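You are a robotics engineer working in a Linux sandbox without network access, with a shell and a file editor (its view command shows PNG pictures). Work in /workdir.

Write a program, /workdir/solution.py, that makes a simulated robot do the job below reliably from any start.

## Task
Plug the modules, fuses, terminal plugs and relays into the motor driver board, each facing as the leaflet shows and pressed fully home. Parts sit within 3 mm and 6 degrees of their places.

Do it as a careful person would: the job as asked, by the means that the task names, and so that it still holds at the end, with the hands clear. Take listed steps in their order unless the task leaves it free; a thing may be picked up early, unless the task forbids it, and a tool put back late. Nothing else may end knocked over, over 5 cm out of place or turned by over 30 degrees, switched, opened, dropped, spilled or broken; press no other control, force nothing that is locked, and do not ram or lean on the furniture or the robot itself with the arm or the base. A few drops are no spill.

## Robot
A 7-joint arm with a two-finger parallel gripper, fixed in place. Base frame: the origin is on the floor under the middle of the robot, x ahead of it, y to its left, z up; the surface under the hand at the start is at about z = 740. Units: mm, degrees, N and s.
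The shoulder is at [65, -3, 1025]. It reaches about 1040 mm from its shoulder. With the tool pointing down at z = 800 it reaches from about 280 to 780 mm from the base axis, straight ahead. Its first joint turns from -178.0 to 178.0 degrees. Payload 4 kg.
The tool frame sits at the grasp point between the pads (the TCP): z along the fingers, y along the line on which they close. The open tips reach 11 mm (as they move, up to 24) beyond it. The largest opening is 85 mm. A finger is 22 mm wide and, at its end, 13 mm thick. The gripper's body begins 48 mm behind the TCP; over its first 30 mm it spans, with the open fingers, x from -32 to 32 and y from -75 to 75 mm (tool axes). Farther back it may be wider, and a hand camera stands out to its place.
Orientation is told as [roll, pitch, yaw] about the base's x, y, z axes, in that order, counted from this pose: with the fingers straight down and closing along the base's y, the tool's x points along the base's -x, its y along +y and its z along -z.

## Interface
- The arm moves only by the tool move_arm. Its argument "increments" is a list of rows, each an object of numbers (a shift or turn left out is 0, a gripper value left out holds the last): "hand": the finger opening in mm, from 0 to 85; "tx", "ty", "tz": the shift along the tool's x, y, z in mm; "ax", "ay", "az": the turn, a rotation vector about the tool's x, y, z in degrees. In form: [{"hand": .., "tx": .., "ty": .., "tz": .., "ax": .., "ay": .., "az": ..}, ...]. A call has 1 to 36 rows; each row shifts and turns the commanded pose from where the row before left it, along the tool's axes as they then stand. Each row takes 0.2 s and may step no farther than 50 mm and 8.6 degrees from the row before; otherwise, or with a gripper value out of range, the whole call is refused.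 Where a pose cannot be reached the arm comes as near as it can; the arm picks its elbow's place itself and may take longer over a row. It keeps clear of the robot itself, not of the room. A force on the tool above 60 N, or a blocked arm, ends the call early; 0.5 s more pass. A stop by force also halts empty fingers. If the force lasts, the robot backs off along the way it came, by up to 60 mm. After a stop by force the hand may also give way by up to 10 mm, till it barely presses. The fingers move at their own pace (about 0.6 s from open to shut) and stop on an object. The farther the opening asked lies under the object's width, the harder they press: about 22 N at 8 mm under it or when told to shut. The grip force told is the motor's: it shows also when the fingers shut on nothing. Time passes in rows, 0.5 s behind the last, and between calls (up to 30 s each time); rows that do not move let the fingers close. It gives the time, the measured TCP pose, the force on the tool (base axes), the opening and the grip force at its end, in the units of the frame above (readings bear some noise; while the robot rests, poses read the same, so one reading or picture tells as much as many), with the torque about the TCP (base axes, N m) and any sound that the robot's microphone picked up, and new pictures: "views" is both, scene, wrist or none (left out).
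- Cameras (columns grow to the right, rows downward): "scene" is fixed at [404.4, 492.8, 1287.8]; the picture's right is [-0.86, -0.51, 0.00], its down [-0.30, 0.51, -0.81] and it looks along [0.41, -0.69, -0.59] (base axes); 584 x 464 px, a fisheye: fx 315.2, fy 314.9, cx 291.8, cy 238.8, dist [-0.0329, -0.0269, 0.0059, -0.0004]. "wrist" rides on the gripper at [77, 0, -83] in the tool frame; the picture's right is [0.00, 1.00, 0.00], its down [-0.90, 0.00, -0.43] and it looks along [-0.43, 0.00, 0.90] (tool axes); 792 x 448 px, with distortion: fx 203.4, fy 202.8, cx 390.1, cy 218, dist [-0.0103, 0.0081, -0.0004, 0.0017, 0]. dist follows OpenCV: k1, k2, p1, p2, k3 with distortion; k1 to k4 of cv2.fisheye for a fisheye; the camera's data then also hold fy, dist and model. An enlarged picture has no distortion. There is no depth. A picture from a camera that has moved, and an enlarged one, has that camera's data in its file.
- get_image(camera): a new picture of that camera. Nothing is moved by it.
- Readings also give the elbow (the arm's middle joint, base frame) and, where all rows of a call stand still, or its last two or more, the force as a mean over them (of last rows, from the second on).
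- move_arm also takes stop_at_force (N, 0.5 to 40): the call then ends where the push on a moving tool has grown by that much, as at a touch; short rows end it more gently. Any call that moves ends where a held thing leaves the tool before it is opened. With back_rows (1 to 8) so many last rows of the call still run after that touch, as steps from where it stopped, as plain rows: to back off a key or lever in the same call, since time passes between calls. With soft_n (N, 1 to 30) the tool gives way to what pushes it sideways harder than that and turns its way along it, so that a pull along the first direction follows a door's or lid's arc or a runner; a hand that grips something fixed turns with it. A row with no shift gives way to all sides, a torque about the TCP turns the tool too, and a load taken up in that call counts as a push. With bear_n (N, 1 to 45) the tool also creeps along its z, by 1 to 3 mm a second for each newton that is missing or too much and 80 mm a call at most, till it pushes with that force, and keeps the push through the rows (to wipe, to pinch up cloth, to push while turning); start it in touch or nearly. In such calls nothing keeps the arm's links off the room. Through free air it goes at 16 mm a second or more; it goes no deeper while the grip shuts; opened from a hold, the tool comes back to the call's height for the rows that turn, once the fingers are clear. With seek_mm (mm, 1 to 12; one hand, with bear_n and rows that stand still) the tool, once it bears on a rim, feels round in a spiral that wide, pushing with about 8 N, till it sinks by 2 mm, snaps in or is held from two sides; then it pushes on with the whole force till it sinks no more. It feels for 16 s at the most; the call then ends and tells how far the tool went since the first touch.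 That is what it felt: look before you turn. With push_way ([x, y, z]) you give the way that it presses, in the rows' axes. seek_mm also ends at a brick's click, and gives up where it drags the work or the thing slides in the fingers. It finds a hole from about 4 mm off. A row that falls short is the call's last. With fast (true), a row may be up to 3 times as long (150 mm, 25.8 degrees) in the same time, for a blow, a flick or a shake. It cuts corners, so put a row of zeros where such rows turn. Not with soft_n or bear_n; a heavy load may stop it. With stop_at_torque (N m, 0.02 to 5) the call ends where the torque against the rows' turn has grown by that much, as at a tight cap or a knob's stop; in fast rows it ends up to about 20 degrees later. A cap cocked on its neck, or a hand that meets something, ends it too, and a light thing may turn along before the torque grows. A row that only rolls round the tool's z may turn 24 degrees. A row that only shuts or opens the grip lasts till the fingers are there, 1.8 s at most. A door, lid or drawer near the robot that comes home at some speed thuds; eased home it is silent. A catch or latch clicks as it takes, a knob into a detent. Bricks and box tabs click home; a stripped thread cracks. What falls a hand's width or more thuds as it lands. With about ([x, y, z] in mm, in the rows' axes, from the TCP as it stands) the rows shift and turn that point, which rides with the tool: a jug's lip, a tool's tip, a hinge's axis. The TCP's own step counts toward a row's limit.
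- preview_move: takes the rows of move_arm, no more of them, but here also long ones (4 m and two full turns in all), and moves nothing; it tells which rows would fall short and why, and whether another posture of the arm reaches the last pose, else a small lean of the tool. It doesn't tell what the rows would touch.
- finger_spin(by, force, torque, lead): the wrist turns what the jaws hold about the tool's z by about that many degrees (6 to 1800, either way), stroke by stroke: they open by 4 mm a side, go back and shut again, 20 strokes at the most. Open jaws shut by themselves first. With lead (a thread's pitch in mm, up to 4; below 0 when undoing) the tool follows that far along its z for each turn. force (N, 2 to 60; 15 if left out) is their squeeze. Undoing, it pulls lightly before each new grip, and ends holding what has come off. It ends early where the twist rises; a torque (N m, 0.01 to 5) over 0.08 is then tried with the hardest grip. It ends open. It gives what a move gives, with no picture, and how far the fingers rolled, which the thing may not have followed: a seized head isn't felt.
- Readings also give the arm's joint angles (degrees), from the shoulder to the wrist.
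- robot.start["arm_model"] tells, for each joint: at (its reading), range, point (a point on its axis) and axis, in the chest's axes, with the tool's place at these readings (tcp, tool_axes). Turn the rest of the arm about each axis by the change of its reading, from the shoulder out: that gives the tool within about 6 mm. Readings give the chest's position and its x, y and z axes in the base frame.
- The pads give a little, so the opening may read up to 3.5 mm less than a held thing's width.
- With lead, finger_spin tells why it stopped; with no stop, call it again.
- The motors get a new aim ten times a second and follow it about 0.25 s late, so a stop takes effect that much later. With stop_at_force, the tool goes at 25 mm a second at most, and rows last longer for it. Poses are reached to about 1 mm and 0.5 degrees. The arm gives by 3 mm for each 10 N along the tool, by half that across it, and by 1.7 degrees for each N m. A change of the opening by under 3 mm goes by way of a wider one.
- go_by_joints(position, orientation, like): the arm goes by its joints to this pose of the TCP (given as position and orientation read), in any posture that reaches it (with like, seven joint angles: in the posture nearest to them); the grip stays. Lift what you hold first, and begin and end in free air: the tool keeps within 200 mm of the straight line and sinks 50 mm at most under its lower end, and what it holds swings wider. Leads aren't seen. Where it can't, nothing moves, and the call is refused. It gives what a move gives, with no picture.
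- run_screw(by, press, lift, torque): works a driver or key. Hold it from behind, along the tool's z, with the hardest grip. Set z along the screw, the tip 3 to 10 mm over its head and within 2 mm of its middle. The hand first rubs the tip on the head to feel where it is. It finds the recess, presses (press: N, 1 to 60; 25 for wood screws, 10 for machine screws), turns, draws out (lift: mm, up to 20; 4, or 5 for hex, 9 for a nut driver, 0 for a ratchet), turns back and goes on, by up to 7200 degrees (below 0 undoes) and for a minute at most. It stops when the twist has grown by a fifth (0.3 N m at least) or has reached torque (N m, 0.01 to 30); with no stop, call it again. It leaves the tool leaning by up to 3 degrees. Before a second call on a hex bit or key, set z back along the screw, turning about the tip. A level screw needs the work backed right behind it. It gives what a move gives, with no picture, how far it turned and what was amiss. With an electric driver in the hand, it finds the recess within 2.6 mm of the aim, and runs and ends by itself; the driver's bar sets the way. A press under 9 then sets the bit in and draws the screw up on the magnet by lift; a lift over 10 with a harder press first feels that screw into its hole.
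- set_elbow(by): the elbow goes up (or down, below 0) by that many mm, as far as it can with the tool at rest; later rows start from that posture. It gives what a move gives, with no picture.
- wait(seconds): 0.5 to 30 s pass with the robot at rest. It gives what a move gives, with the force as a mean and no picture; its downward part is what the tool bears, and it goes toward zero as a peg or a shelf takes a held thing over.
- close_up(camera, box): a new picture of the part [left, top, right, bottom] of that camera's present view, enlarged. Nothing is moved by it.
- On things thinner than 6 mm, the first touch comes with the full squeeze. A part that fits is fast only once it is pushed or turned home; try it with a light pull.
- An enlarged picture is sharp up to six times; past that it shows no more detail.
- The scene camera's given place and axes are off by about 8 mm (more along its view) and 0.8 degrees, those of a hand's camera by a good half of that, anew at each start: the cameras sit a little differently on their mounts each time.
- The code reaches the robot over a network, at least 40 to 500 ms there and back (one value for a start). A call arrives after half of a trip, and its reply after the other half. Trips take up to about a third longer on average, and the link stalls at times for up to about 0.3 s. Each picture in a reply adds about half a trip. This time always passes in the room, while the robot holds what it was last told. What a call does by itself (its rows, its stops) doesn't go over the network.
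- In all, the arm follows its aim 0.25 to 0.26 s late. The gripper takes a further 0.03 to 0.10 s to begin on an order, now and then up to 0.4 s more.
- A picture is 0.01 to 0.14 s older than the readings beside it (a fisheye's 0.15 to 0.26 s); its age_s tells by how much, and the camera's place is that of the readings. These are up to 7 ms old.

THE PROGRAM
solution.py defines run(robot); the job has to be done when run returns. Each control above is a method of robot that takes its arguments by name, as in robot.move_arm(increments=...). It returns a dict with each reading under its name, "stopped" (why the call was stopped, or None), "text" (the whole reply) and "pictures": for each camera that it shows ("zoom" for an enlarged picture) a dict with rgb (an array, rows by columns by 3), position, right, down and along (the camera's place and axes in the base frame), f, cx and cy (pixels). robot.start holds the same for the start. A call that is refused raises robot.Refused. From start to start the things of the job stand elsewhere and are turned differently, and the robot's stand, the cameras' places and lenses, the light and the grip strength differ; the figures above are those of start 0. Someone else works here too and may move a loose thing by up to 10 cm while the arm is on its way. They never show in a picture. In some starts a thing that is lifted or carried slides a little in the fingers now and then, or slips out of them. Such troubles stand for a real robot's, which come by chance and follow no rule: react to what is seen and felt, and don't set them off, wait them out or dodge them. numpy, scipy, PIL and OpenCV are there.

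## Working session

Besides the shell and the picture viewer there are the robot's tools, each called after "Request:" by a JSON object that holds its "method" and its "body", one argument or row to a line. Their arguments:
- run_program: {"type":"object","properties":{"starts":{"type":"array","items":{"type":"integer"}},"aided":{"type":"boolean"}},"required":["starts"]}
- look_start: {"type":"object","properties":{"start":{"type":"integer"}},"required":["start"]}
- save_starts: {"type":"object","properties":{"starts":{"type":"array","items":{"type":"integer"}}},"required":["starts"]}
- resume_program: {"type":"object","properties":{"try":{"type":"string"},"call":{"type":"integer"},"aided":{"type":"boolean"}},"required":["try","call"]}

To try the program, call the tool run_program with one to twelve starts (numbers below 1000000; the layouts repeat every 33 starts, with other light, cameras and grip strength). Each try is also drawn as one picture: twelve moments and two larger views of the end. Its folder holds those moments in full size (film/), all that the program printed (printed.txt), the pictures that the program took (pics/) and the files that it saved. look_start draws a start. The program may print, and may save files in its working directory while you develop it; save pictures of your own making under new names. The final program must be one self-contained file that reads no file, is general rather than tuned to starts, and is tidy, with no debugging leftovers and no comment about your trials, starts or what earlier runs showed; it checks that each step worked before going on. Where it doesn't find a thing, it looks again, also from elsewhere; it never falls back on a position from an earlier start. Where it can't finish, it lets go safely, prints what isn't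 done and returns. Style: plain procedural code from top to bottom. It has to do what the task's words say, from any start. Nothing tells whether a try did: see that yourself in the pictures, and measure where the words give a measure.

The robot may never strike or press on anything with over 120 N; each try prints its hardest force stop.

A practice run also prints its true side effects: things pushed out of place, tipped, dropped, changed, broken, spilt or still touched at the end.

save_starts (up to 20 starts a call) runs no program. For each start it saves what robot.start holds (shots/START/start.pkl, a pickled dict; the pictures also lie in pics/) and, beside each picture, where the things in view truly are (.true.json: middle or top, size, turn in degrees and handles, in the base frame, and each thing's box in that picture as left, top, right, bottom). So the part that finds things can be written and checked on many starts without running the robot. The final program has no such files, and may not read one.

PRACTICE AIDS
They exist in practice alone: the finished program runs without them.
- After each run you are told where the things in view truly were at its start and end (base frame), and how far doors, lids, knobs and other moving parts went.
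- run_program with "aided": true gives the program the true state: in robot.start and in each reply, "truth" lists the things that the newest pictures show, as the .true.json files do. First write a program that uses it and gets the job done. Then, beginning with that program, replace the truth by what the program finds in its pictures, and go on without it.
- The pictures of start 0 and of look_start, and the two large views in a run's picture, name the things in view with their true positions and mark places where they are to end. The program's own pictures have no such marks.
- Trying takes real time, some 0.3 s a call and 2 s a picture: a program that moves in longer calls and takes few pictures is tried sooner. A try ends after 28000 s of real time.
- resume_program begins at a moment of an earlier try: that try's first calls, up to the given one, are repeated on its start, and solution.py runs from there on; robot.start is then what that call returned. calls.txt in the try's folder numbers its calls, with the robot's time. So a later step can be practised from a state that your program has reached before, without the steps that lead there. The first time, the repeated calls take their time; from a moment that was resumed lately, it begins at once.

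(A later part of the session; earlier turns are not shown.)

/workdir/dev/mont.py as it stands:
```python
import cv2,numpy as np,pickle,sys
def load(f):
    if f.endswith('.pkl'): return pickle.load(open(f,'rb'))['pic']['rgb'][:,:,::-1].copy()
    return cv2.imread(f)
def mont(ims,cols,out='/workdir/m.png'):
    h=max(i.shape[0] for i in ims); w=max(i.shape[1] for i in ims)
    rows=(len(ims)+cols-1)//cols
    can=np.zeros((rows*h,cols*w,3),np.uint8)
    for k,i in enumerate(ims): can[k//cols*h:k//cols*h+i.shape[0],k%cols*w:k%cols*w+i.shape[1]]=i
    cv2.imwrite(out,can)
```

```bash
cd /workdir && cat src/60_plan.py
```

```text
# ---------------------------------------------------------------------------------------------
# Choosing how to grip
# ---------------------------------------------------------------------------------------------

HOVER = 50  # how far above a grip the hand arrives and leaves


def pad_fits(face, along, aside):
    """Places for a pad on a face's points: how far along and aside, and the grip's weakness."""
    depths, sides = face @ along, face @ aside
    step = max(np.ptp(depths) / 14, 0.7)
    tips, offsets = (values.ravel() for values in np.meshgrid(
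        np.arange(depths.min() + 2.5, depths.max() + 2, step),
        np.arange(-12, 12.1, 2) + (sides.min() + sides.max()) / 2))
    touched = ((depths < tips[:, None]) & (depths > tips[:, None] - 30)
               & (abs(sides - offsets[:, None]) < FINGER_WIDTH / 2)).astype(float)
    counts = np.maximum(touched.sum(1), 1)
    centres = touched @ face / counts[:, None]
    radii = np.sqrt(np.maximum(touched @ (face ** 2).sum(1) / counts - (centres ** 2).sum(1), 0.1))
    off_axis = np.linalg.norm(centres[:, :2], axis=1)
    off_pad = abs(centres @ aside - offsets)
    weakness = 5 / radii + 12 / np.sqrt(counts) + 0.7 * off_axis / radii + 0.04 * off_pad
    return tips, offsets, weakness


@lru_cache(maxsize=None)
def grasps(name):
    """All ways to grip a kind of part: the tool's poses in its frame, the widths and weaknesses."""
    kind, found = KINDS[name], []
    for (low, high), closing in itertools.product(kind.grips, (0, 1)):
        width = high[closing] - low[closing]
        spans = [np.arange(a + 0.35, b, 0.7) for a, b in zip(low, high)]
        spans[closing] = [0]
        face = np.array(list(itertools.product(*spans)))
        across = np.eye(3)[closing]
        for angle in np.arange(-180, 180, 7.5):
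            along = turn("xy"[closing], angle) @ -UP
            aside = np.cross(across, along)
            tips, offsets, weakness = pad_fits(face, along, aside)
            points = (np.outer(tips - tip_reach(width), along) + np.outer(offsets, aside)
                      + across * (low + high) / 2)
            for sign in (1, -1):
                poses = make_pose(np.c_[sign * aside, sign * across, along], points)
                boxes = np.r_[finger_boxes(width + 0.2, width + 8), hand_boxes(width)]
                boxes[:, 1, 2] += 1
                good = weakness < min(weakness.min() + 5, 9)
                good[good] = clearance(poses[good], boxes, [(make_pose(), kind.solid)], 1) > 0
                found += [(pose, width, weak, len(found))
                          for pose, weak in zip(poses[good], weakness[good])]
    poses, widths, weakness, firsts = map(np.array, zip(*found))
    return SimpleNamespace(poses=poses, widths=widths, weakness=weakness, firsts=firsts)


def lean_of(poses):
    return np.degrees(np.arccos(np.clip(-poses[..., 2, 2], -1, 1)))


def way_out(tools):
    """The direction in which the open fingers come and go: as near to up as their pads allow."""
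    return unit(UP - tools[..., 2:3, 1] * tools[..., :3, 1])


def reach_costs(tools):
    """The arm's strain at tool poses and above them; infinite where it can't get there."""
    costs = np.where(lean_of(tools) < 66, 0.0, np.inf)
    for weight, rise in ((1, 0), (0.5, HOVER * UP), (0.5, HOVER * way_out(tools))):
        some = np.isfinite(costs)
        if some.any():
            costs[some] += weight * posture(shifted(tools, rise)[some])[1]
    return costs


def room_costs(tools, widths, openings, bodies, least=0.35):
    """How tight it is for the hand at tool poses and on its way there; infinite if it collides."""
    costs = np.zeros(len(tools))
    for width, opening in set(zip(widths, openings)):
        for height in (0, 6, 15, 30, HOVER):
            some = np.flatnonzero((widths == width) & (openings == opening) & np.isfinite(costs))
            if not len(some):
                break
            poses = shifted(tools[some], height * way_out(tools[some]))
            inner = opening if height else width
            fingers = clearance(poses, finger_boxes(inner, opening), bodies, 2.5)
            hand = clearance(poses, hand_boxes(opening), bodies, 8)
            tight = 0.3 * (2.5 - fingers) + 0.15 * (8 - hand)
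            tight[(fingers <= least) | (hand <= 3)] = np.inf
            costs[some] = np.maximum(costs[some], tight)
    return costs


def seat_of(spot):
    """The pose of the part that sits at one of the PLACES."""
    _, name, x, y = spot
    return job.board @ make_pose(position=[x, y, SOCKETS[KINDS[name].socket][2]])


def seating_costs(part, seat, poses, widths):
    """The cost of pushing a part into a seat with each of some grasps."""
    tools = seat @ poses
    costs = reach_costs(tools) + (lean_of(tools) / 40) ** 2
    some = np.isfinite(costs)
    costs[some] += room_costs(tools[some], widths[some], widths[some] + 6, surroundings(part))
    return costs


def lying_poses(name, point):
    """The poses in which a part may be set down at a point of the table, and their risks."""
    kind, poses, risks = KINDS[name], [], []
    for index, (down, tip) in enumerate(rests(name)):
        if tip > 7:
            pose = levelled(make_pose(position=-kind.middle), kind.middle, down)
            pose = shifted(pose, -place(pose, kind.hull)[:, 2].min() * UP)
            poses += list(make_pose(turn("z", np.arange(0, 360, 20)), point) @ pose)
            risks += [2.5 + 20 / tip + 4 * job.toppled[name, index]] * 18
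    return np.array(poses), np.array(risks)


def outlook(part, seat, point):
    """What it costs to get a part into a seat, with or without setting it down at a point.

    Gives, for each grasp, the cost of seating it and of setting it down first; and, for each way
    of lying there, the pose, the cost from there on and the best next grasp.
    """
    options = grasps(part.name)
    direct = np.min([seating_costs(part, pose, options.poses, options.widths)
                     for pose in twins(part.name, seat)], axis=0) + options.weakness
    if KINDS[part.name].socket == "fuse":  # seen from straight above, its tilt doesn't show
        sights = unit(KINDS[part.name].middle - (options.poses @ job.mount)[:, :3, 3])
        direct += 2.5 * (sights[:, 2] < -0.88)
    lying, risks = lying_poses(part.name, point)
    leaders, groups = np.unique(options.firsts, return_inverse=True)
    holds = np.empty((len(lying), len(direct)), np.float32)
    for first in range(0, len(lying), 18):
        tools = lying[first] @ options.poses
        costs = np.where(lean_of(tools) < 58, 0.5 * (lean_of(tools) / 45) ** 2, np.inf)
        some = np.isfinite(costs)
        costs[some] += room_costs(tools[some], options.widths[some], options.widths[some] + 10,
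                                  [table_body()])
        turned = (lying[first:first + 18, None] @ options.poses[leaders]).reshape(-1, 4, 4)
        holds[first:first + 18] = costs + reach_costs(turned).reshape(18, -1)[:, groups]
    onward = direct
    for _ in range(2):
        values = risks + (holds + onward).min(1)
        following = (holds + onward).argmin(1)
        aside = (holds + values[:, None]).min(0) + 0.6 * options.weakness
        onward = np.minimum(direct, aside)
    return SimpleNamespace(direct=direct, aside=aside, lying=lying, values=values,
                           following=following)


def holding_costs(tools, widths, openings, bodies):
    """The cost of bringing the fingers round a loose part at each of some tool poses."""
    costs = 0.5 * (lean_of(tools) / 45) ** 2 + reach_costs(tools)
    some = np.isfinite(costs)
    costs[some] += room_costs(tools[some], widths[some], openings[some], bodies)
    return costs


def retry_costs(part, tools):
    """The cost of coming at a part from a side from which it has been tried before."""
    axes = part.pose[:3, :3].T @ tools[:, :3, :3]
    return sum(3.0 * (np.einsum("nij,ij->n", axes, tried) > 2.85) for tried in part.tried)


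def seat_for(part):
    """The seat that a part of this kind is to go to next."""
    return next(seat_of(spot) for spot in job.todo + PLACES if spot[1] == part.name)


def plan_grip(part, seat=None):
    """The best way to take hold of a part for a seat, or just to move it; None if there is none."""
    options, bodies = grasps(part.name), surroundings(part)
    point = free_spots(middle_of(part), part)[0]
    ahead = outlook(part, seat_for(part) if seat is None else seat, point)
    direct = (ahead.direct <= ahead.aside) & (seat is not None)
    tools, plans = part.pose @ options.poses, []
    onward = np.where(direct, ahead.direct, ahead.aside) + retry_costs(part, tools)
    for spare in (4.5, 2):
        openings = options.widths + 2 * spare
        costs = onward + holding_costs(tools, options.widths, openings, bodies) + 2 / spare
        best = costs.argmin()
        plans.append(SimpleNamespace(
            action="plug" if direct[best] else "move", part=part, tool=tools[best],
            width=options.widths[best], opening=openings[best], cost=costs[best]))
    plan = min(plans, key=lambda plan: plan.cost)
    return plan if np.isfinite(plan.cost) else None


def pushers(part, frames):
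    """Tool poses in which the shut fingers stand ready to push a part along the frames' x axes.

    Also gives how unsure each push is. The fingertip should meet the part low and in its middle,
    and the more the fingers overhang it, the sooner they ride up on it.
    """
    count, kind = len(frames), KINDS[part.name]
    leans = job.random.triangular(-20, 10, 65, count) * (job.random.random(count) < 0.8)
    sways = job.random.uniform(-55, 55, count) * (job.random.random(count) < 0.7)
    quarters = job.random.integers(4, size=count)
    axes = frames @ turn("y", leans) @ turn("x", sways) @ turn("z", 90 * quarters) @ TOOL_DOWN
    tip = finger_boxes(0, -2 * TAPER)
    tip[:, 0, 2] = 0
    lowest = -np.sign(axes[:, 2].round(2)) * tip[0, 1]
    offsets, levels = job.random.uniform(-9, 9, count), place(part.pose, kind.hull)[:, 2]
    points = middle_of(part) + offsets[:, None] * frames[:, :, 1]
    points[:, 2] = levels.min() + (np.ptp(levels) - 5) * job.random.choice([0, 0.25, 0.5], count)
    tools = make_pose(axes, points - np.einsum("nij,nj->ni", axes, lowest))
    bites = -clearance(tools, tip, [(part.pose, kind.grips)])
    doubts = np.where(bites > 2.5, 5 / np.maximum(bites, 2) + (offsets / 4) ** 2, np.inf)
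    tight = np.arange(count)
    while len(tight):
        tools[tight, :3, 3] -= frames[tight, :, 0]
        tight = tight[clearance(tools[tight], finger_boxes(0, 0), [part_body(part)], 2) < 1.5]
    overhangs = np.where(leans < 0, 3, 1 + quarters % 2 / 2) * leans
    return tools, doubts + (overhangs / 25) ** 2 + 2 * abs(np.sin(np.radians(sways)))


def pushed(part, way, length):
    """The pose in which a part ends when the flat of the fingers has pushed it along a way."""
    kind = KINDS[part.name]
    pose = levelled(part.pose, kind.middle, rests(part.name)[rest_of(part.name, part.pose)][0])
    edge = pose[:3, abs(pose[2, :3]).argmin()]
    skew = np.arctan2(np.cross(edge, way)[2], edge @ way)
    squared = (skew + np.pi / 4) % (np.pi / 2) - np.pi / 4
    pose = twisted(pose, kind.middle, np.r_[0, 0, squared, length * way])
    return shifted(pose, -above_ground(place(pose, kind.hull)).min() * UP)


def awkwardness(part, poses):
    """How hard it would be to grip a part that lies the same way up at about each of some poses."""
    options, middle = grasps(part.name), KINDS[part.name].middle
    tools = poses[0] @ options.poses
    tips = place_many(tools, corners(finger_boxes(20, 20)).reshape(-1, 3))[..., 2].min(1)
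    usable = (lean_of(tools) < 50) & (tips > place(poses[0], KINDS[part.name].hull)[:, 2].min())
    some = job.random.permutation(np.flatnonzero(usable))[:120]
    middles = poses[:, :3, :3] @ middle + poses[:, :3, 3]
    distances = np.linalg.norm(middles - free_spots(middle_of(part), part)[0], axis=1)
    column = np.array([box(0, 0, 1, 1, 130, 300)])
    headroom = clearance(make_pose(position=middles), column, surroundings(part), 120)
    hopeless = 20 + distances / 30 - headroom / 10
    widths, total = np.tile(options.widths[some], len(poses)), distances / 150
    for skew in np.radians([-12, 0, 12]):
        skewed = twisted(poses, middle, np.array([0, 0, skew, 0, 0, 0]))
        tools = (skewed[:, None] @ options.poses[some]).reshape(-1, 4, 4)
        costs = holding_costs(tools, widths, widths + 8, surroundings(part))
        total += np.minimum(costs.reshape(len(poses), -1).min(1), hopeless) / 3
    return total


def plan_push(part):
    """A push that slides a part to where it can be gripped more easily, or None."""
    kind, bodies = KINDS[part.name], surroundings(part)
    headings = job.random.choice(np.r_[0:360:15, 0:360:90, 0:360:90], 30000)
    frames = job.board[:3, :3] @ turn("z", headings)
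    (starts, costs), ways, shut = pushers(part, frames), frames[:, :, 0], np.zeros(len(frames))
    tools = shifted(starts, (1 + TAPER * abs(starts[:, 2, 1:2])) * UP)  # just off the ground
    costs += holding_costs(tools, shut, shut, bodies) + retry_costs(part, tools)
    core, plans = kind.grips + [[1.5] * 3, [-1.5] * 3], {}
    snag = min(clearance(part.pose[None], kind.solid, bodies)[0], 0) - 1  # where its pins catch
    for length in range(7, 130, 7):
        some = np.flatnonzero(np.isfinite(costs))
        if not len(some):
            break
        moved, slid = (shifted(pose, length * ways[some]) for pose in (tools[some], part.pose))
        free = ((clearance(moved, finger_boxes(0, 0), bodies, 1) > 0.5)
                & (clearance(moved, hand_boxes(0), bodies, 4) > 3)
                & (clearance(slid, core, bodies, 1) > 0) & np.isfinite(reach_costs(moved)))
        costs[some] += np.where(free, 4.0 * (clearance(slid, kind.solid, bodies, 1) < snag), np.inf)
        for index in sorted(some[free], key=lambda index: -costs[index]):
            plans[headings[index], length] = SimpleNamespace(
                action="push", part=part, tool=starts[index], way=ways[index], length=length,
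                cost=costs[index] + length / 80 + 20 / length)
    if not plans:
        return None
    plans = list(plans.values())
    ends = np.array([pushed(part, plan.way, plan.length) for plan in plans])
    return plans[np.argmin(awkwardness(part, ends) + [plan.cost for plan in plans])]


def resting_places(part):
    """Tool poses that set the held part down well for its next grip, the best first."""
    options, bodies = grasps(part.name), surroundings(part)
    spots = free_spots(middle_of(part), part)
    for _ in range(3):
        ahead = outlook(part, seat_for(part), spots[0])
        tools, widths = ahead.lying @ inverse(part.grip), np.full(len(ahead.lying), part.width)
        costs = np.minimum(ahead.values, 60) + 0.5 * (lean_of(tools) / 45) ** 2
        costs += reach_costs(tools) + room_costs(tools, widths, widths + 8, bodies, least=-3)
        widths = options.widths[ahead.following]
        costs += np.minimum(room_costs(ahead.lying @ options.poses[ahead.following], widths,
                                       widths + 9, bodies), 6)
        costs += abs(posture(tools)[0] - job.reading["joint angles"]).max(1) / 300
        yield from (tools[choice] for choice in np.argsort(costs)[:3] if np.isfinite(costs[choice]))
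        spots = spots[np.linalg.norm(spots - spots[0], axis=1) > 90]
    yield from places_as_it_hangs(part)


def places_as_it_hangs(part):
    """Tool poses that bring the held part down on a free spot without tipping it."""
    middle, tips = middle_of(part), corners(finger_boxes(part.width, part.width)).reshape(-1, 3)
    lowest = np.r_[place(part.pose, KINDS[part.name].hull), place(job.tool, tips)][:, 2].min()
    hanging = shifted(job.tool, -np.r_[middle[:2], lowest - 0.5])
    for spot in free_spots(middle, part)[:60:12]:
        tools = make_pose(turn("z", np.arange(0, 360, 20)), spot) @ hanging
        widths = np.full(len(tools), part.width)
        costs = reach_costs(tools) + room_costs(tools, widths, widths + 8, surroundings(part), -3)
        if np.isfinite(costs.min()):
            yield tools[costs.argmin()]
```

```bash
cd /workdir && cat src/70_work.py
```

```text
# ---------------------------------------------------------------------------------------------
# Picking, setting down and plugging in
# ---------------------------------------------------------------------------------------------

SQUEEZE = 10  # how far under a part's width the fingers are told to shut
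# Where the pins feel for their slots, along the pads and across them.
FEELING = [(0, 0), (0, 0), (1.6, 0), (-1.6, 0), (0, 1.3), (0, -1.3), (3, 0), (-3, 0)]


def without(parts, *excepted):
    return [part for part in parts if not any(part is other for other in excepted)]


def view_of(part):
    view = look(middle_of(part), 70)
    paint_backdrop(view, part)
    return view


def shift_seen(part):
    """How far a loose part lies from where it was seen, judged from here; None if it is gone."""
    stiffness = np.diag([3000.0] * 3 + [2, 2, 300])
    pose, agreement = fit_edges(part.name, part.pose, [view_of(part)], prior=(part.pose, stiffness))
    twist = difference(part.pose, pose, KINDS[part.name].middle)
    if agreement < 0.33 or np.linalg.norm(twist[3:]) > 1.8 or apart(pose, part.pose)[1] > 6:
        return np.zeros(3) if part.confirmed else None
    return twist[3:] * [1, 1, 0] * (0.6 if agreement > 0.6 else 0)


def come_down(part, tool, tolerance):
    """Bring the fingers down beside a part, gently."""
    part.tried.append((inverse(part.pose) @ tool)[:3, :3])
    out = way_out(tool)
    slide(shifted(tool, 30 * out))
    if not feel(shifted(tool, 4 * out), 4, stride=4):
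        feel(tool, 3, stride=1)
    if job.reading["stopped"] and apart(job.tool, tool)[0] > 2.5:
        raise Setback("the fingers met something on their way down")
    edge_to(tool, tolerance)


def hover(plan, opening):
    """Go to the pose over a plan's start; a side that there is no way to counts as tried."""
    try:
        travel(shifted(plan.tool, HOVER * way_out(plan.tool)), opening)
    except Setback:
        plan.part.tried.append((inverse(plan.part.pose) @ plan.tool)[:3, :3])
        raise


def push(plan):
    """Slide a loose part along with the shut fingertips."""
    hover(plan, 0)
    come_down(plan.part, plan.tool, 0.5)
    start = job.tool
    feel(shifted(job.aim, plan.length * plan.way), 6, stride=3)
    plan.part.pose = pushed(plan.part, plan.way, (job.tool - start)[:3, 3] @ plan.way)
    end = shifted(job.tool, UP - 2 * plan.way)
    slide(end, stride=2)
    slide(shifted(end, HOVER * way_out(end)), stride=10)
    look_again(plan.part)


def pick(plan):
    """Take hold of a loose part and lift it."""
    part = plan.part
    hover(plan, plan.opening)
    shift = shift_seen(part)
    if shift is None:
        raise Setback("it isn't where it was")
    part.pose, tool = shifted(part.pose, shift), shifted(plan.tool, shift)
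    come_down(part, tool, 0.45 if KINDS[part.name].symmetric else 0.7)
    part.grip = inverse(job.tool) @ part.pose
    part.grip[1, 3] = (inverse(tool) @ part.pose)[1, 3]
    set_fingers(max(plan.width - SQUEEZE, 0))
    part.width, part.first_grip = job.reading["opening"], part.grip
    if not max(plan.width - 6, 2) < part.width < plan.width + 3:
        set_fingers(plan.opening)
        raise Setback("the fingers didn't close on it as planned")
    job.held = part
    slide(shifted(tool, 6 * UP), stride=3)
    slide(shifted(tool, HOVER * UP), stride=15)
    measure_grip(part)


def measure_grip(part):
    """See how the held part sits in the fingers, where it may slide or jam askew.

    Gives the fit, with its lead over the part facing the other way.
    """
    name, middle, view = part.name, KINDS[part.name].middle, view_of(part)
    expected, closing = job.tool @ part.first_grip, job.tool[:3, 1]
    sight, level = unit(middle_of(part) - view.camera[:3, 3]), unit(np.cross(closing, UP))
    axes = np.kron(np.eye(2), np.c_[level, closing, np.cross(level, closing)])
    prior = expected, axes @ np.diag([1500, 1e4, 1500, 3, 10, 1.5]) @ axes.T
    slips = [np.r_[np.radians(askew) * sight, slid * np.cross(sight, closing)]
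             for askew, slid in itertools.product((0, -7, 7), (0, -2.5, 2.5, -5, 5))]
    fits = [fit_edges(name, twisted(expected, middle, slip), [view], prior=prior) for slip in slips]
    merits = [edge_support(name, pose, view) - 0.3 * apart(expected, pose, middle)[0] ** 2
              for pose, _ in fits]
    fit, = rate_fits(name, [fits[np.argmax(merits)]], [view])
    part.pose, part.grip = fit.pose, inverse(job.tool) @ fit.pose
    if apart(expected, fit.pose, middle)[0] > 1.5:
        part.first_grip = part.grip
    fit.lead = facing_lead(fit, [view])
    return fit


def let_go(part, spare):
    """Ease off, open the fingers by `spare` mm and draw them away."""
    follow([shifted(job.tool, 0.2 * UP)] * 2)
    job.held = None
    set_fingers(min(part.width + spare, 85), rows=3)
    start, out = job.aim, way_out(job.aim)
    slide(shifted(start, 10 * out), stride=5)
    slide(shifted(start, HOVER * out))


def lower_until_touch(goal):
    if not feel(shifted(goal, 5 * UP), 4, stride=4):
        feel(shifted(goal, -3 * UP), 2.5, stride=0.8)


def put_aside(part):
    """Set the held part down on a free stretch of the table, so that it can be gripped better."""
    for tool in resting_places(part):
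        lying = tool @ part.grip
        try:
            travel(shifted(tool, HOVER * UP))
        except Setback:
            if job.held is None:
                raise
            continue
        measure_grip(part)
        if apart(lying @ inverse(part.grip), tool)[1] < 10:
            tool = lying @ inverse(part.grip)
        slide(shifted(tool, 25 * UP))
        lower_until_touch(tool)
        let_go(part, 10)
        rest, found = rest_of(part.name, part.pose), look_again(part)
        if found is not None and rest_of(part.name, found.pose) != rest:
            job.toppled[part.name, rest] += 1
        return
    raise Setback("there is no place to set it down")


def pushes(home, start, stride):
    """Push down in steps from `start` mm above the tool pose `home`, giving way to the side.

    After each step it gives the tool's height above `home` and the force; it ends at a snap.
    """
    idle, aside = np.array(job.reading["ft_force"]), np.zeros(3)
    outward = unit((home[:3, 3] - job.shoulder) * [1, 1, 0])
    force, job.snapped = np.zeros(3), False
    for height in np.arange(start - stride, -40, -stride):
        goal = shifted(home, aside + height * UP - 0.06 * max(force[2], 0) * outward)
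        moved = follow(straight(job.aim, goal, stride / 2 + 0.1) + [goal])
        force = job.reading["ft_force"] - idle
        yield job.tool[2, 3] - home[2, 3], force[2]
        if job.snapped or not moved or np.linalg.norm((job.tool - home)[:2, 3]) > 3.2:
            return
        aside[:2] += force[:2] / 8 * (force[2] > 2)


def push_in(home, pins):
    """Push the held part's pins into the slots under them; tells whether they went in."""
    touch = None
    for height, force in pushes(home, pins + 1, 2.5):
        if job.snapped:
            return True
        if force < 2.5 and height < pins - 4.5:
            return False
        if touch is None and force > 2:
            touch = height
        if force > 15 and touch - height < 0.9:
            return False
        if force > 22:
            return True
    return False


def in_socket(name, pose, seat):
    """Whether a part at some pose has its pins in the socket and faces the right way."""
    x, y, height = (inverse(seat) @ pose)[:3, 3]
    return (np.hypot(x, y) < 2.2 and -3 < height < KINDS[name].pin_length - 0.5
            and min(apart(pose, turned)[1] for turned in twins(name, seat)) < 14)


def best_seat(part, seat):
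    """The seat, turned by half a turn if that suits the grip; None if the grip doesn't allow it."""
    poses, widths = inverse(part.grip)[None], np.array([part.width])
    costs = [seating_costs(part, shifted(pose, 3 * UP), poses, widths)[0]
             for pose in twins(part.name, seat)]
    return twins(part.name, seat)[np.argmin(costs)] if np.isfinite(min(costs)) else None


def plug_in(part, seat):
    """Feel the held part into its socket and let go of it there; tells whether that worked."""
    pins, seat = KINDS[part.name].pin_length, best_seat(part, seat)
    if seat is None:
        return False
    travel(shifted(seat @ inverse(part.grip), (pins + 40) * UP))
    for along, across in FEELING:
        slide(shifted(seat @ inverse(part.grip), (pins + 14) * UP))
        fit = measure_grip(part)
        faces_wrong = min(part.lead, 200) + fit.lead < 0
        if fit.agreement < 0.25 or faces_wrong or best_seat(part, seat) is None:
            return False
        home = seat @ inverse(part.grip)
        closing = unit(home[:3, 1] * [1, 1, 0])
        home = shifted(home, along * np.cross(closing, UP) + across * closing)
        slide(shifted(home, (pins + 12) * UP), stride=8)
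        if feel(shifted(home, (pins + 3) * UP), 4, stride=3):
            slide(shifted(job.tool, 15 * UP), stride=5)
            continue
        edge_to(shifted(home, (pins + 2.5) * UP), 0.8)
        if push_in(home, pins):
            if not job.snapped:
                follow([shifted(job.tool, -1.5 * UP)] * 2)
                measure_grip(part)
            if job.snapped or in_socket(part.name, part.pose, seat):
                part.snapped = job.snapped
                let_go(part, 8)
                return True
        slide(shifted(job.tool, (pins + 6) * UP), stride=4)
    return False


def looks_home(part, views):
    """Whether a plugged part shows in the views as it should at its seat."""
    prior = part.pose, np.diag([3000, 3000, 3000, 5, 5, 5])
    fit, = rate_fits(part.name, [fit_edges(part.name, part.pose, views, prior=prior)], views)
    distance, angle = apart(fit.pose, part.pose)
    return (fit.agreement > 0.4 and fit.match > 0.3 and distance < 2.2 and angle < 5
            and facing_lead(fit, views) > -30)


def press_home(part):
    """Press a part that stands in its socket with the fingertips; tells whether it feels home."""
    opening, top = KINDS[part.name].press
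    turns = turn("z", [0, 180] if opening else [0, 180, 90, 270]) @ TOOL_DOWN
    tools = part.pose @ make_pose(turns, (top + tip_reach(opening)) * UP)
    openings = np.full(len(tools), opening)
    costs = reach_costs(tools) + room_costs(tools, openings, openings, surroundings(part))
    costs += abs(posture(tools)[0] - job.reading["joint angles"]).max(1) / 200
    home = tools[costs.argmin()]
    travel(shifted(home, 45 * UP), opening)
    touched = feel(shifted(home, 8 * UP), 6, stride=5) or feel(shifted(home, -2.5 * UP), 3)
    height = job.tool[2, 3] - home[2, 3]
    if touched and height < KINDS[part.name].pin_length + 2:
        for height, force in pushes(home, height, 4):
            if force > 23 or height < -3:
                break
        part.snapped |= job.snapped
    slide(shifted(job.tool, 8 * UP), stride=4)
    slide(shifted(home, HOVER * UP))
    return touched and -2.4 < height < (2 if part.snapped else 0.8)


def make_sure(part):
    """Look at a plugged part from two sides and press it; tells whether it is home."""
    views = []
    for _ in range(2):
        views.append(look_anew(middle_of(part), 80, views))
        paint_backdrop(views[-1], part)
    fit = search_pose(part.name, views, middle_of(part), 4, [part.pose, shifted(part.pose, 3 * UP)])
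    if fit.agreement > 0.45 and fit.match > 0.3 and not in_socket(part.name, fit.pose, part.pose):
        return False
    return press_home(part)


def get_free():
    """After a setback: put down what is still held and lift the hand clear of everything."""
    part = job.held
    if part is not None:
        height = above_ground(place(part.pose, KINDS[part.name].hull)).min()
        try:
            lower_until_touch(shifted(job.tool, -max(height, 0) * UP))
            let_go(part, 10)
        except Setback:
            pass
    tips = place(job.tool, corners(finger_boxes(0, 85)).reshape(-1, 3))[:, 2].min()
    if tips < job.table + HOVER:
        slide(shifted(job.tool, (job.table + HOVER + 5 - tips) * UP), stride=8)


def look_again(part):
    """Forget where a part was and find it afresh; gives it, or None if it is lost."""
    job.loose, job.fitted = without(job.loose, part), without(job.fitted, part)
    point, known = middle_of(part), list(job.loose)
    if not (above_ground(point) < 30 and inspect(point) and part.name not in missing()):
        search_for(part.name, point)
    found = min((other for other in without(job.loose, *known) if other.name == part.name),
                key=lambda other: np.linalg.norm(middle_of(other) - point), default=None)
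    if found is not None:
        found.pose = min(twins(part.name, found.pose), key=lambda pose: apart(pose, part.pose)[1])
        found.tried, found.confirmed = part.tried, apart(found.pose, part.pose)[0] < 2.5
    return found


def plans(name, seat):
    """Steps that would bring one of a kind of part nearer to a seat, the best first.

    What lies on the socket is taken away first. A part that can't be gripped is pushed to
    where it can be; failing that, its neighbours are moved.
    """
    parts = sorted((part for part in job.loose if part.name == name),
                   key=lambda part: apart(part.pose, job.tool)[0] + 200 * len(part.tried))
    yield from (SimpleNamespace(action="press", part=part)
                for part in parts if in_socket(name, part.pose, seat))
    room = KINDS[name].solid + [[-2, -2, 0], [2, 2, 30]]
    in_the_way = [part for part in job.loose
                  if clearance(seat[None], room, [part_body(part)])[0] < 0]
    targets = in_the_way or parts
    yield from (plan_grip(part, seat if part.name == name else None) for part in targets)
    yield from map(plan_push, targets)
    neighbours = [other for part in targets for other in without(job.loose, part)
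                  if apart(part.pose, other.pose)[0] < 80]
    yield from map(plan_grip, neighbours)
    yield from map(plan_push, neighbours)


def carry_out(plan, seat):
    """Take one step towards filling a seat; tells whether its part is home now."""
    part = plan.part
    if plan.action == "push":
        push(plan)
        return False
    if plan.action != "press":
        pick(plan)
        if plan.action == "move" or not plug_in(part, seat):
            put_aside(part)
            return False
    part.pose = seat
    job.loose, job.fitted = without(job.loose, part), job.fitted + [part]
    if part.snapped and looks_home(part, [view_of(part)]) and press_home(part) or make_sure(part):
        return True
    look_again(part)
    return False


def fill(spot, attempts):
    """Get a part into one of the PLACES; tells whether it is home."""
    label, name, _, _ = spot
    seat = seat_of(spot)
    for attempt in range(attempts):
        if attempt == 8:
            job.loose = []
            follow_up(survey(), 1.0, -2.5)
        if not any(part.name == name for part in job.loose):
            search_for(name)
        plan = next(filter(None, plans(name, seat)), None)
        if plan is None:
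            return False
        try:
            if carry_out(plan, seat):
                return True
        except (Setback, job.robot.Refused) as setback:
            print(f"{label}: {setback}")
            get_free()
            look_again(plan.part)
    return False


def review():
    """Look over the board once more; a place whose part doesn't pass goes back on the list."""
    views = board_views(0)
    for spot in [spot for spot in PLACES if spot not in job.todo]:
        part = min(job.fitted, key=lambda part: apart(part.pose, seat_of(spot))[0])
        near = sorted((view for view in views if inside(view, project(view, middle_of(part)), 40)),
                      key=lambda view: -pixels_per_mm(view, middle_of(part)))[:3]
        for view in near:
            paint_backdrop(view, part)
        try:
            home = near and looks_home(part, near) or make_sure(part)
        except Setback:
            home = False
        if not home:
            job.todo.append(spot)
            look_again(part)


def begin(robot):
    """Note what the robot tells of itself at the start."""
    job.robot, job.random = robot, np.random.default_rng(0)
    job.held, job.board, job.leaflet, job.loose, job.fitted = None, None, None, [], []
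    job.todo, job.snapped, job.surveys, job.toppled = list(PLACES), False, 0, Counter()
    note(robot.start)
    job.aim = job.tool
    pan, lift = robot.start["arm_model"]["point"][:2]
    chest = make_pose(np.transpose(robot.start["chest axes"]), robot.start["chest position"])
    job.shoulder = place(chest, np.array([pan[0], pan[1], lift[2]]))
    wrist = robot.start["pictures"]["wrist"]
    job.mount = inverse(job.tool) @ camera_pose(wrist)
    job.lens = SimpleNamespace(size=np.array(wrist["rgb"].shape[1::-1]), focal=wrist["f"],
                               centre=np.array([wrist["cx"], wrist["cy"]]))


def run(robot):
    begin(robot)
    try:
        follow_up(set_up(), 1.0, -2.5)
        for name in missing():
            if name in missing():
                search_for(name)
        for attempts in (16, 8, 5):
            for spot in list(job.todo):
                if fill(spot, attempts):
                    job.todo.remove(spot)
            review()
            if not job.todo:
                break
        travel(aimed(0, 0, job.board[:3, 3], 280), 85)
    except (Setback, robot.Refused) as setback:
        print(f"Stopped: {setback}")
        get_free()
    left = ", ".join(spot[0] for spot in job.todo)
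    print(f"Not done: {left}" if left else "All parts are home.")
```

```bash
cd /workdir && cat dev/trace.py; echo ------; cat dev/t39.py; echo -----; cat dev/lib.py; echo ----; cat dev/build.sh; cat dev/summ.sh; ls runs | tail -20
```

```text
import pickle, time, traceback, copy
np.set_printoptions(precision=2,suppress=True,linewidth=200)
DEV=SimpleNamespace(n=0,depth=0,last=None,calls=0,pics=0,steps=None,truth=None,t0=time.time(),limit=3300)
def LOG(*a):
    with open('log.txt','a') as f: print('%6.1f'%job.reading['time'],' '*DEV.depth,*a,file=f)
def state():
    return {k:v for k,v in vars(job).items() if k not in('robot','reading','random')}|{'reading':{k:v for k,v in job.reading.items() if k not in('pictures','arm_model','truth')}}
def savev(name,view):
    v=SimpleNamespace(**{k:x for k,x in vars(view).items() if k not in('backdrop','blockers','rgb')}); v.rgb=view.rgb.round().clip(0,255).astype(np.uint8); v.job=state(); v.truth=DEV.truth
    pickle.dump(v,open(name+'.pkl','wb'))
def dump(name): pickle.dump(state(),open(name+'.pkl','wb'))
def desc(p): return '%s %s tilt %.0f yaw %.0f'%(p.name,middle_of(p).round(1),np.degrees(np.arccos(np.clip(p.pose[2,2],-1,1))),np.degrees(np.arctan2(p.pose[1,0],p.pose[0,0])))
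def terr(p):
    if not DEV.truth: return ''
    T=DEV.truth['things'] if isinstance(DEV.truth,dict) else DEV.truth
    T=[t for t in T if all(w in t['name'] for w in p.name.split())]
    if not T: return ' T?'
    m=middle_of(p); t=min(T,key=lambda t:np.linalg.norm(m-t['centre']))
    return ' TRUE d%s tilt %+.0f yaw %+.0f'%((m-t['centre']).round(1),np.degrees(np.arccos(np.clip(p.pose[2,2],-1,1)))-t['tilt'],(np.degrees(np.arctan2(p.pose[1,0],p.pose[0,0]))-t['yaw']+(90 if KINDS[p.name].symmetric else 180))%(180 if KINDS[p.name].symmetric else 360)-(90 if KINDS[p.name].symmetric else 180))
class Spy:
    def __init__(s,r): s.r=r
    def __getattr__(s,k): return getattr(s.r,k)
    def close_up(s,**k):
        if time.time()-DEV.t0>DEV.limit: raise RuntimeError('dev time limit')
        r=s.r.close_up(**k); DEV.truth=r.get('truth'); return r
def wrap(name,before=None,after=None):
    f=globals()[name]
    def g(*a,**k):
        if before: 
            t=before(*a,**k)
            if t is not None: LOG(name,t)
        DEV.depth+=1
        try: r=f(*a,**k)
        except Setback as e:
            DEV.depth-=1
            if not getattr(e,'logged',0): LOG(name,'SETBACK',e,('short %d'%DEV.short) if name=='travel' else ''); e.logged=1
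            raise
        DEV.depth-=1
        if after:
            t=after(r,*a,**k)
            if t is not None: LOG(name,'->',t)
        return r
    globals()[name]=g
def _look(r,*a,**k):
    DEV.n+=1; r.n=DEV.n; savev('v%03d'%DEV.n,r); DEV.last=r
wrap('look',None,_look)
def _note(r,reply):
    st=str(reply.get('stopped') or ''); h=reply.get('heard')
    if (h and h!='snap') or (st and 'as much as was asked' not in st): return 'HEARD %s STOPPED %s F %s open %s'%(h,st[:90],reply['ft_force'],reply['opening'])
wrap('note',None,_note)
def _fe(r,*a,**k): DEV.fe=r
wrap('fit_edges',None,_fe)
def _rf(r,*a): DEV.rf=getattr(DEV,'rf',[])[-3:]+[r]
wrap('rate_fits',None,_rf)
def _fl(r,*a): DEV.fl=r
wrap('facing_lead',None,_fl)
wrap('calibrate',None,lambda r,*a:'%s board %s'%(r,job.board[:3,3]))
wrap('set_up',None,lambda r:dump('job') or 'table %.2f leaflet %s'%(job.table,job.leaflet[:3,3]))
wrap('search_pose',None,lambda r,n,v,*a:'%s v%s agree %.2f match %.2f lead %.0f merit %.0f'%(desc(r),[x.n for x in v],r.agreement,r.match,r.lead,r.merit))
wrap('inspect',None,lambda r,p:'FOUND '+desc(job.loose[-1])+' lead %.0f'%job.loose[-1].lead+terr(job.loose[-1]) if r else 'NOTHING at %s'%p.round())
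wrap('follow_up',None,lambda r,*a:'missing %s'%dict(missing()))
wrap('search_for',lambda *a:a); wrap('survey',lambda *a:a)
wrap('fill',lambda s,n:'=== %s'%s[0],lambda r,s,n:None if r else 'FAILED')
def _plan(b,p,*a):
    DEV.calls+=1; dump('plan%02d'%DEV.calls)
    if b is None: return '#%d NONE '%DEV.calls+desc(p)
    if b.action=='push': return '#%d %s cost %.1f PUSH %s L%d lean %.0f up %s'%(DEV.calls,desc(p),b.cost,b.way,b.length,lean_of(b.tool),b.tool[2,:3])
    return '#%d %s cost %.1f %s w%.0f o%.0f lean %.0f/%.0f tried %d'%(DEV.calls,desc(p),b.cost,'' if b.action=='plug' else 'ASIDE',b.width,b.opening,lean_of(b.tool),lean_of(inverse(p.pose)@b.tool),len(p.tried))
wrap('plan_grip',None,_plan); wrap('plan_push',None,_plan); wrap('pushed',None,lambda r,p,w,l:None if isinstance(l,int) else 'length %.1f expect %s yaw %.0f'%(l,place(r,KINDS[p.name].middle),np.degrees(np.arctan2(r[1,0],r[0,0]))))
wrap('shift_seen',None,lambda r,p:'%s v%d agree %.2f'%(r,DEV.n,DEV.fe[1]))
wrap('edge_to',None,lambda r,g,*a:'err %s Fz %.1f'%((job.tool[:3,3]-g[:3,3]).round(1),job.reading['ft_force'][2]))
def _mg0(p): DEV.g=p.first_grip
def _mg(r,p):
    m=KINDS[p.name].middle; d=difference(DEV.g,p.grip,m); return '%s v%d agree %.2f match %.1f lead %.0f r%s t%s open %.1f %s'%(p.name,DEV.n,r.agreement,r.match,r.lead,np.degrees(d[:3]).round(0),d[3:].round(1),job.reading['opening'],'' if p.first_grip is DEV.g else 'SLID')+terr(p)
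wrap('measure_grip',_mg0,_mg)
_pushes=pushes
def pushes(*a):
    DEV.steps=[]
    for h,f in _pushes(*a):
        DEV.steps.append('%.1f:%.0f'%(h,f)); yield h,f
wrap('push_in',None,lambda r,home,*a:'%s snap %s off %s | %s'%(r,job.snapped,(job.tool-home)[:3,3].round(1),' '.join(DEV.steps)))
def _fs(r,*a): DEV.short=getattr(DEV,'short',0)+r
wrap('falls_short',None,_fs)
def _tr0(*a): DEV.short=0
def _tr(r,*a):
    j=np.array(job.reading['joint angles'])
    if abs(j[4])>80 or abs(j[2])>60 or abs(j[6])>170 or DEV.short: return 'JOINTS %s model %s previews refused %d'%(j.round(),posture(job.tool[None])[0][0].round(),DEV.short)
wrap('unwind',lambda:'UNWIND %s'%job.reading['joint angles'],lambda r:'%s %s'%(job.reading['joint angles'],job.reading['stopped']))
wrap('travel',_tr0,_tr); wrap('pick'); wrap('plug_in',None,lambda r,*a:None if r else 'FALSE'); wrap('put_aside',None,lambda r,p:desc(p))
def _lh0(p,v): DEV.rf=[]; DEV.fl=np.nan
def _lh(r,p,v):
    f=DEV.rf[0][0]; return '%s %s v%s agree %.2f match %.1f lead %.0f d %s ang %.1f'%('ok' if r else 'DOUBT',p.name,[x.n for x in v],f.agreement,f.match,DEV.fl,(f.pose-p.pose)[:3,3].round(1),apart(f.pose,p.pose)[1])
wrap('looks_home',_lh0,_lh)
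def _ph0(p): DEV.steps=[]
wrap('press_home',_ph0,lambda r,p:'%s %s snap %s | %s'%(r,p.name,job.snapped,' '.join(DEV.steps))); wrap('get_free',lambda:''); wrap('make_sure',None,lambda r,p:r); wrap('review',lambda:'')
_run=run
def run(robot):
    t0=time.process_time(); DEV.t0=time.time()
    try: _run(Spy(robot))
    except Exception: LOG(traceback.format_exc()); print('CRASH')
    LOG('END cpu %.0f pics %d todo %s'%(time.process_time()-t0,DEV.n,[s[0] for s in job.todo])); dump('end')
------
from lib import *
for n in (3,4,5,6):
    for k,x in pickle.load(open(f'/workdir/runs/035_start42/plan{n:02d}.pkl','rb')).items(): setattr(job,k,x)
    job.random=np.random.default_rng(0)
    part=[p for p in job.loose if p.name.startswith('proc')][0]
    print('in board frame',place(inverse(job.board),middle_of(part)), [(p.name,middle_of(p).round()) for p in job.loose if apart(p.pose,part.pose)[0]<70])
    b=plan_grip(part,seat_of(PLACES[0]))
    if b is None:
        b=plan_push(part); print(n,'push',b and (b.way,b.length,b.cost,lean_of(b.tool))); 
        if b: 
            part.pose=pushed(part,b.way,b.length); b=plan_grip(part,seat_of(PLACES[0])); print('   then',b and b.cost)
        continue
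    c=place(inverse(part.pose)@b.tool,corners(finger_boxes(b.width,b.width))[0]); t=c[[1,5]]
    print(n,b.action,'cost %.1f w%.0f lean %.0f/%.0f'%(b.cost,b.width,lean_of(b.tool),lean_of(inverse(part.pose)@b.tool)),t.round(1).tolist())
-----
import glob,sys,json,pickle,time
sys.path.insert(0,'/workdir/dev')
for _f in sorted(glob.glob('/workdir/src/*.py')):
    exec(compile(open(_f).read(),_f,'exec'),globals())
from mont import mont
np.set_printoptions(precision=2,suppress=True,linewidth=200)
def truth(s): return json.load(open(f'/workdir/shots/{s}/pics/000_scene.true.json'))['things']
def overlay(view,name,pose,up=2,size=None,col=(255,255,0),im=None):
    kind=KINDS[name]; pts,_,_=edge_points(kind.boxes,0.25)
    o=place(inverse(pose),view.camera[:3,3]); d=pts-o
    ok=np.concatenate([(1-np.minimum(cast(kind.boxes,o,q)[0],1))*np.linalg.norm(q,axis=1)<.15 for q in np.array_split(d,len(d)//2000+1)])
    if im is None: im=cv2.resize((255*(np.clip(view.rgb[:,:,::-1],0,255)/255.)**.7).astype(np.uint8),None,fx=up,fy=up,interpolation=cv2.INTER_CUBIC)
    q=((project(view,place(pose,pts[ok]))+.5)*up-.5).round().astype(int); k=(q>=0).all(1)&(q<im.shape[1::-1]).all(1); im[q[k,1],q[k,0]]=col
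    if size:
        m=(q.min(0)+q.max(0))//2; im=cv2.getRectSubPix(im,size,(float(m[0]),float(m[1])))
    return im
def loadv(f,cal=True):
    v=pickle.load(open(f,'rb')); v.rgb=v.rgb.astype(np.float32); v.backdrop=None
    if cal: v.camera=mounted(v.told,job.mount_error)
    return v
def loadjob(d):
    for k,v in pickle.load(open(d+'/job.pkl','rb')).items(): setattr(job,k,v)
    job.random=np.random.default_rng(0); job.shoulder=np.array([60.,0,1025]); job.loose=[]; job.fitted=[]; job.held=None; job.toppled=Counter(); job.reading={'opening':85,'joint angles':[0,30,0,90,0,60,0]}
def kname(n): return next(k for k in KINDS if all(w in n for w in k.split()))
def bgr(v): return np.clip(v.rgb[:,:,::-1],0,255).astype(np.uint8).copy()
def loadstate(run,n):
    """view n of a traced run, with the job as it was then"""
    v=pickle.load(open(f'/workdir/runs/{run}/v{n:03d}.pkl','rb')); v.rgb=v.rgb.astype(np.float32); v.backdrop=None
    for k,x in v.job.items(): setattr(job,k,x)
    job.random=np.random.default_rng(0); return v
----
#!/bin/bash
# usage: build.sh [extra files]  -> solution.py
cd /workdir; cat src/*.py "$@" > solution.py; python3 -m py_compile solution.py && echo built $(wc -l < solution.py)
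#!/bin/bash
# usage: summ.sh runprefix
for d in /workdir/runs/$1*; do echo "##### $(basename $d) plans $(grep -c 'plan_' $d/log.txt)"; awk '/=== /{sec=$0; sub(/.*=== /,"",sec)} /SETBACK|NOTHING|NONE|FALSE|DOUBT|FAILED|UNWIND|HEARD|press_home -> False|push_in -> False|True snap False|plan_push|search_for|survey \([1-9]|END|Traceback|Error|shift_seen -> None|make_sure -> False|missing \{.+\}/{l=$0; gsub(/  +/," ",l); k=l; sub(/^ *[0-9.]+/,"",k); if(k==prev){n++} else {if(n)print "   (x" n+1 ")"; n=0; print "[" sec "]" substr(l,1,170)}; prev=k}' $d/log.txt; done
034_start44
034_start69
035_start33
035_start42
035_start51
035_start75
036_start20
036_start21
036_start22
036_start23
037_start24
037_start25
037_start26
037_start27
038_start14
039_start28
039_start29
039_start30
039_start31
039_start32
```

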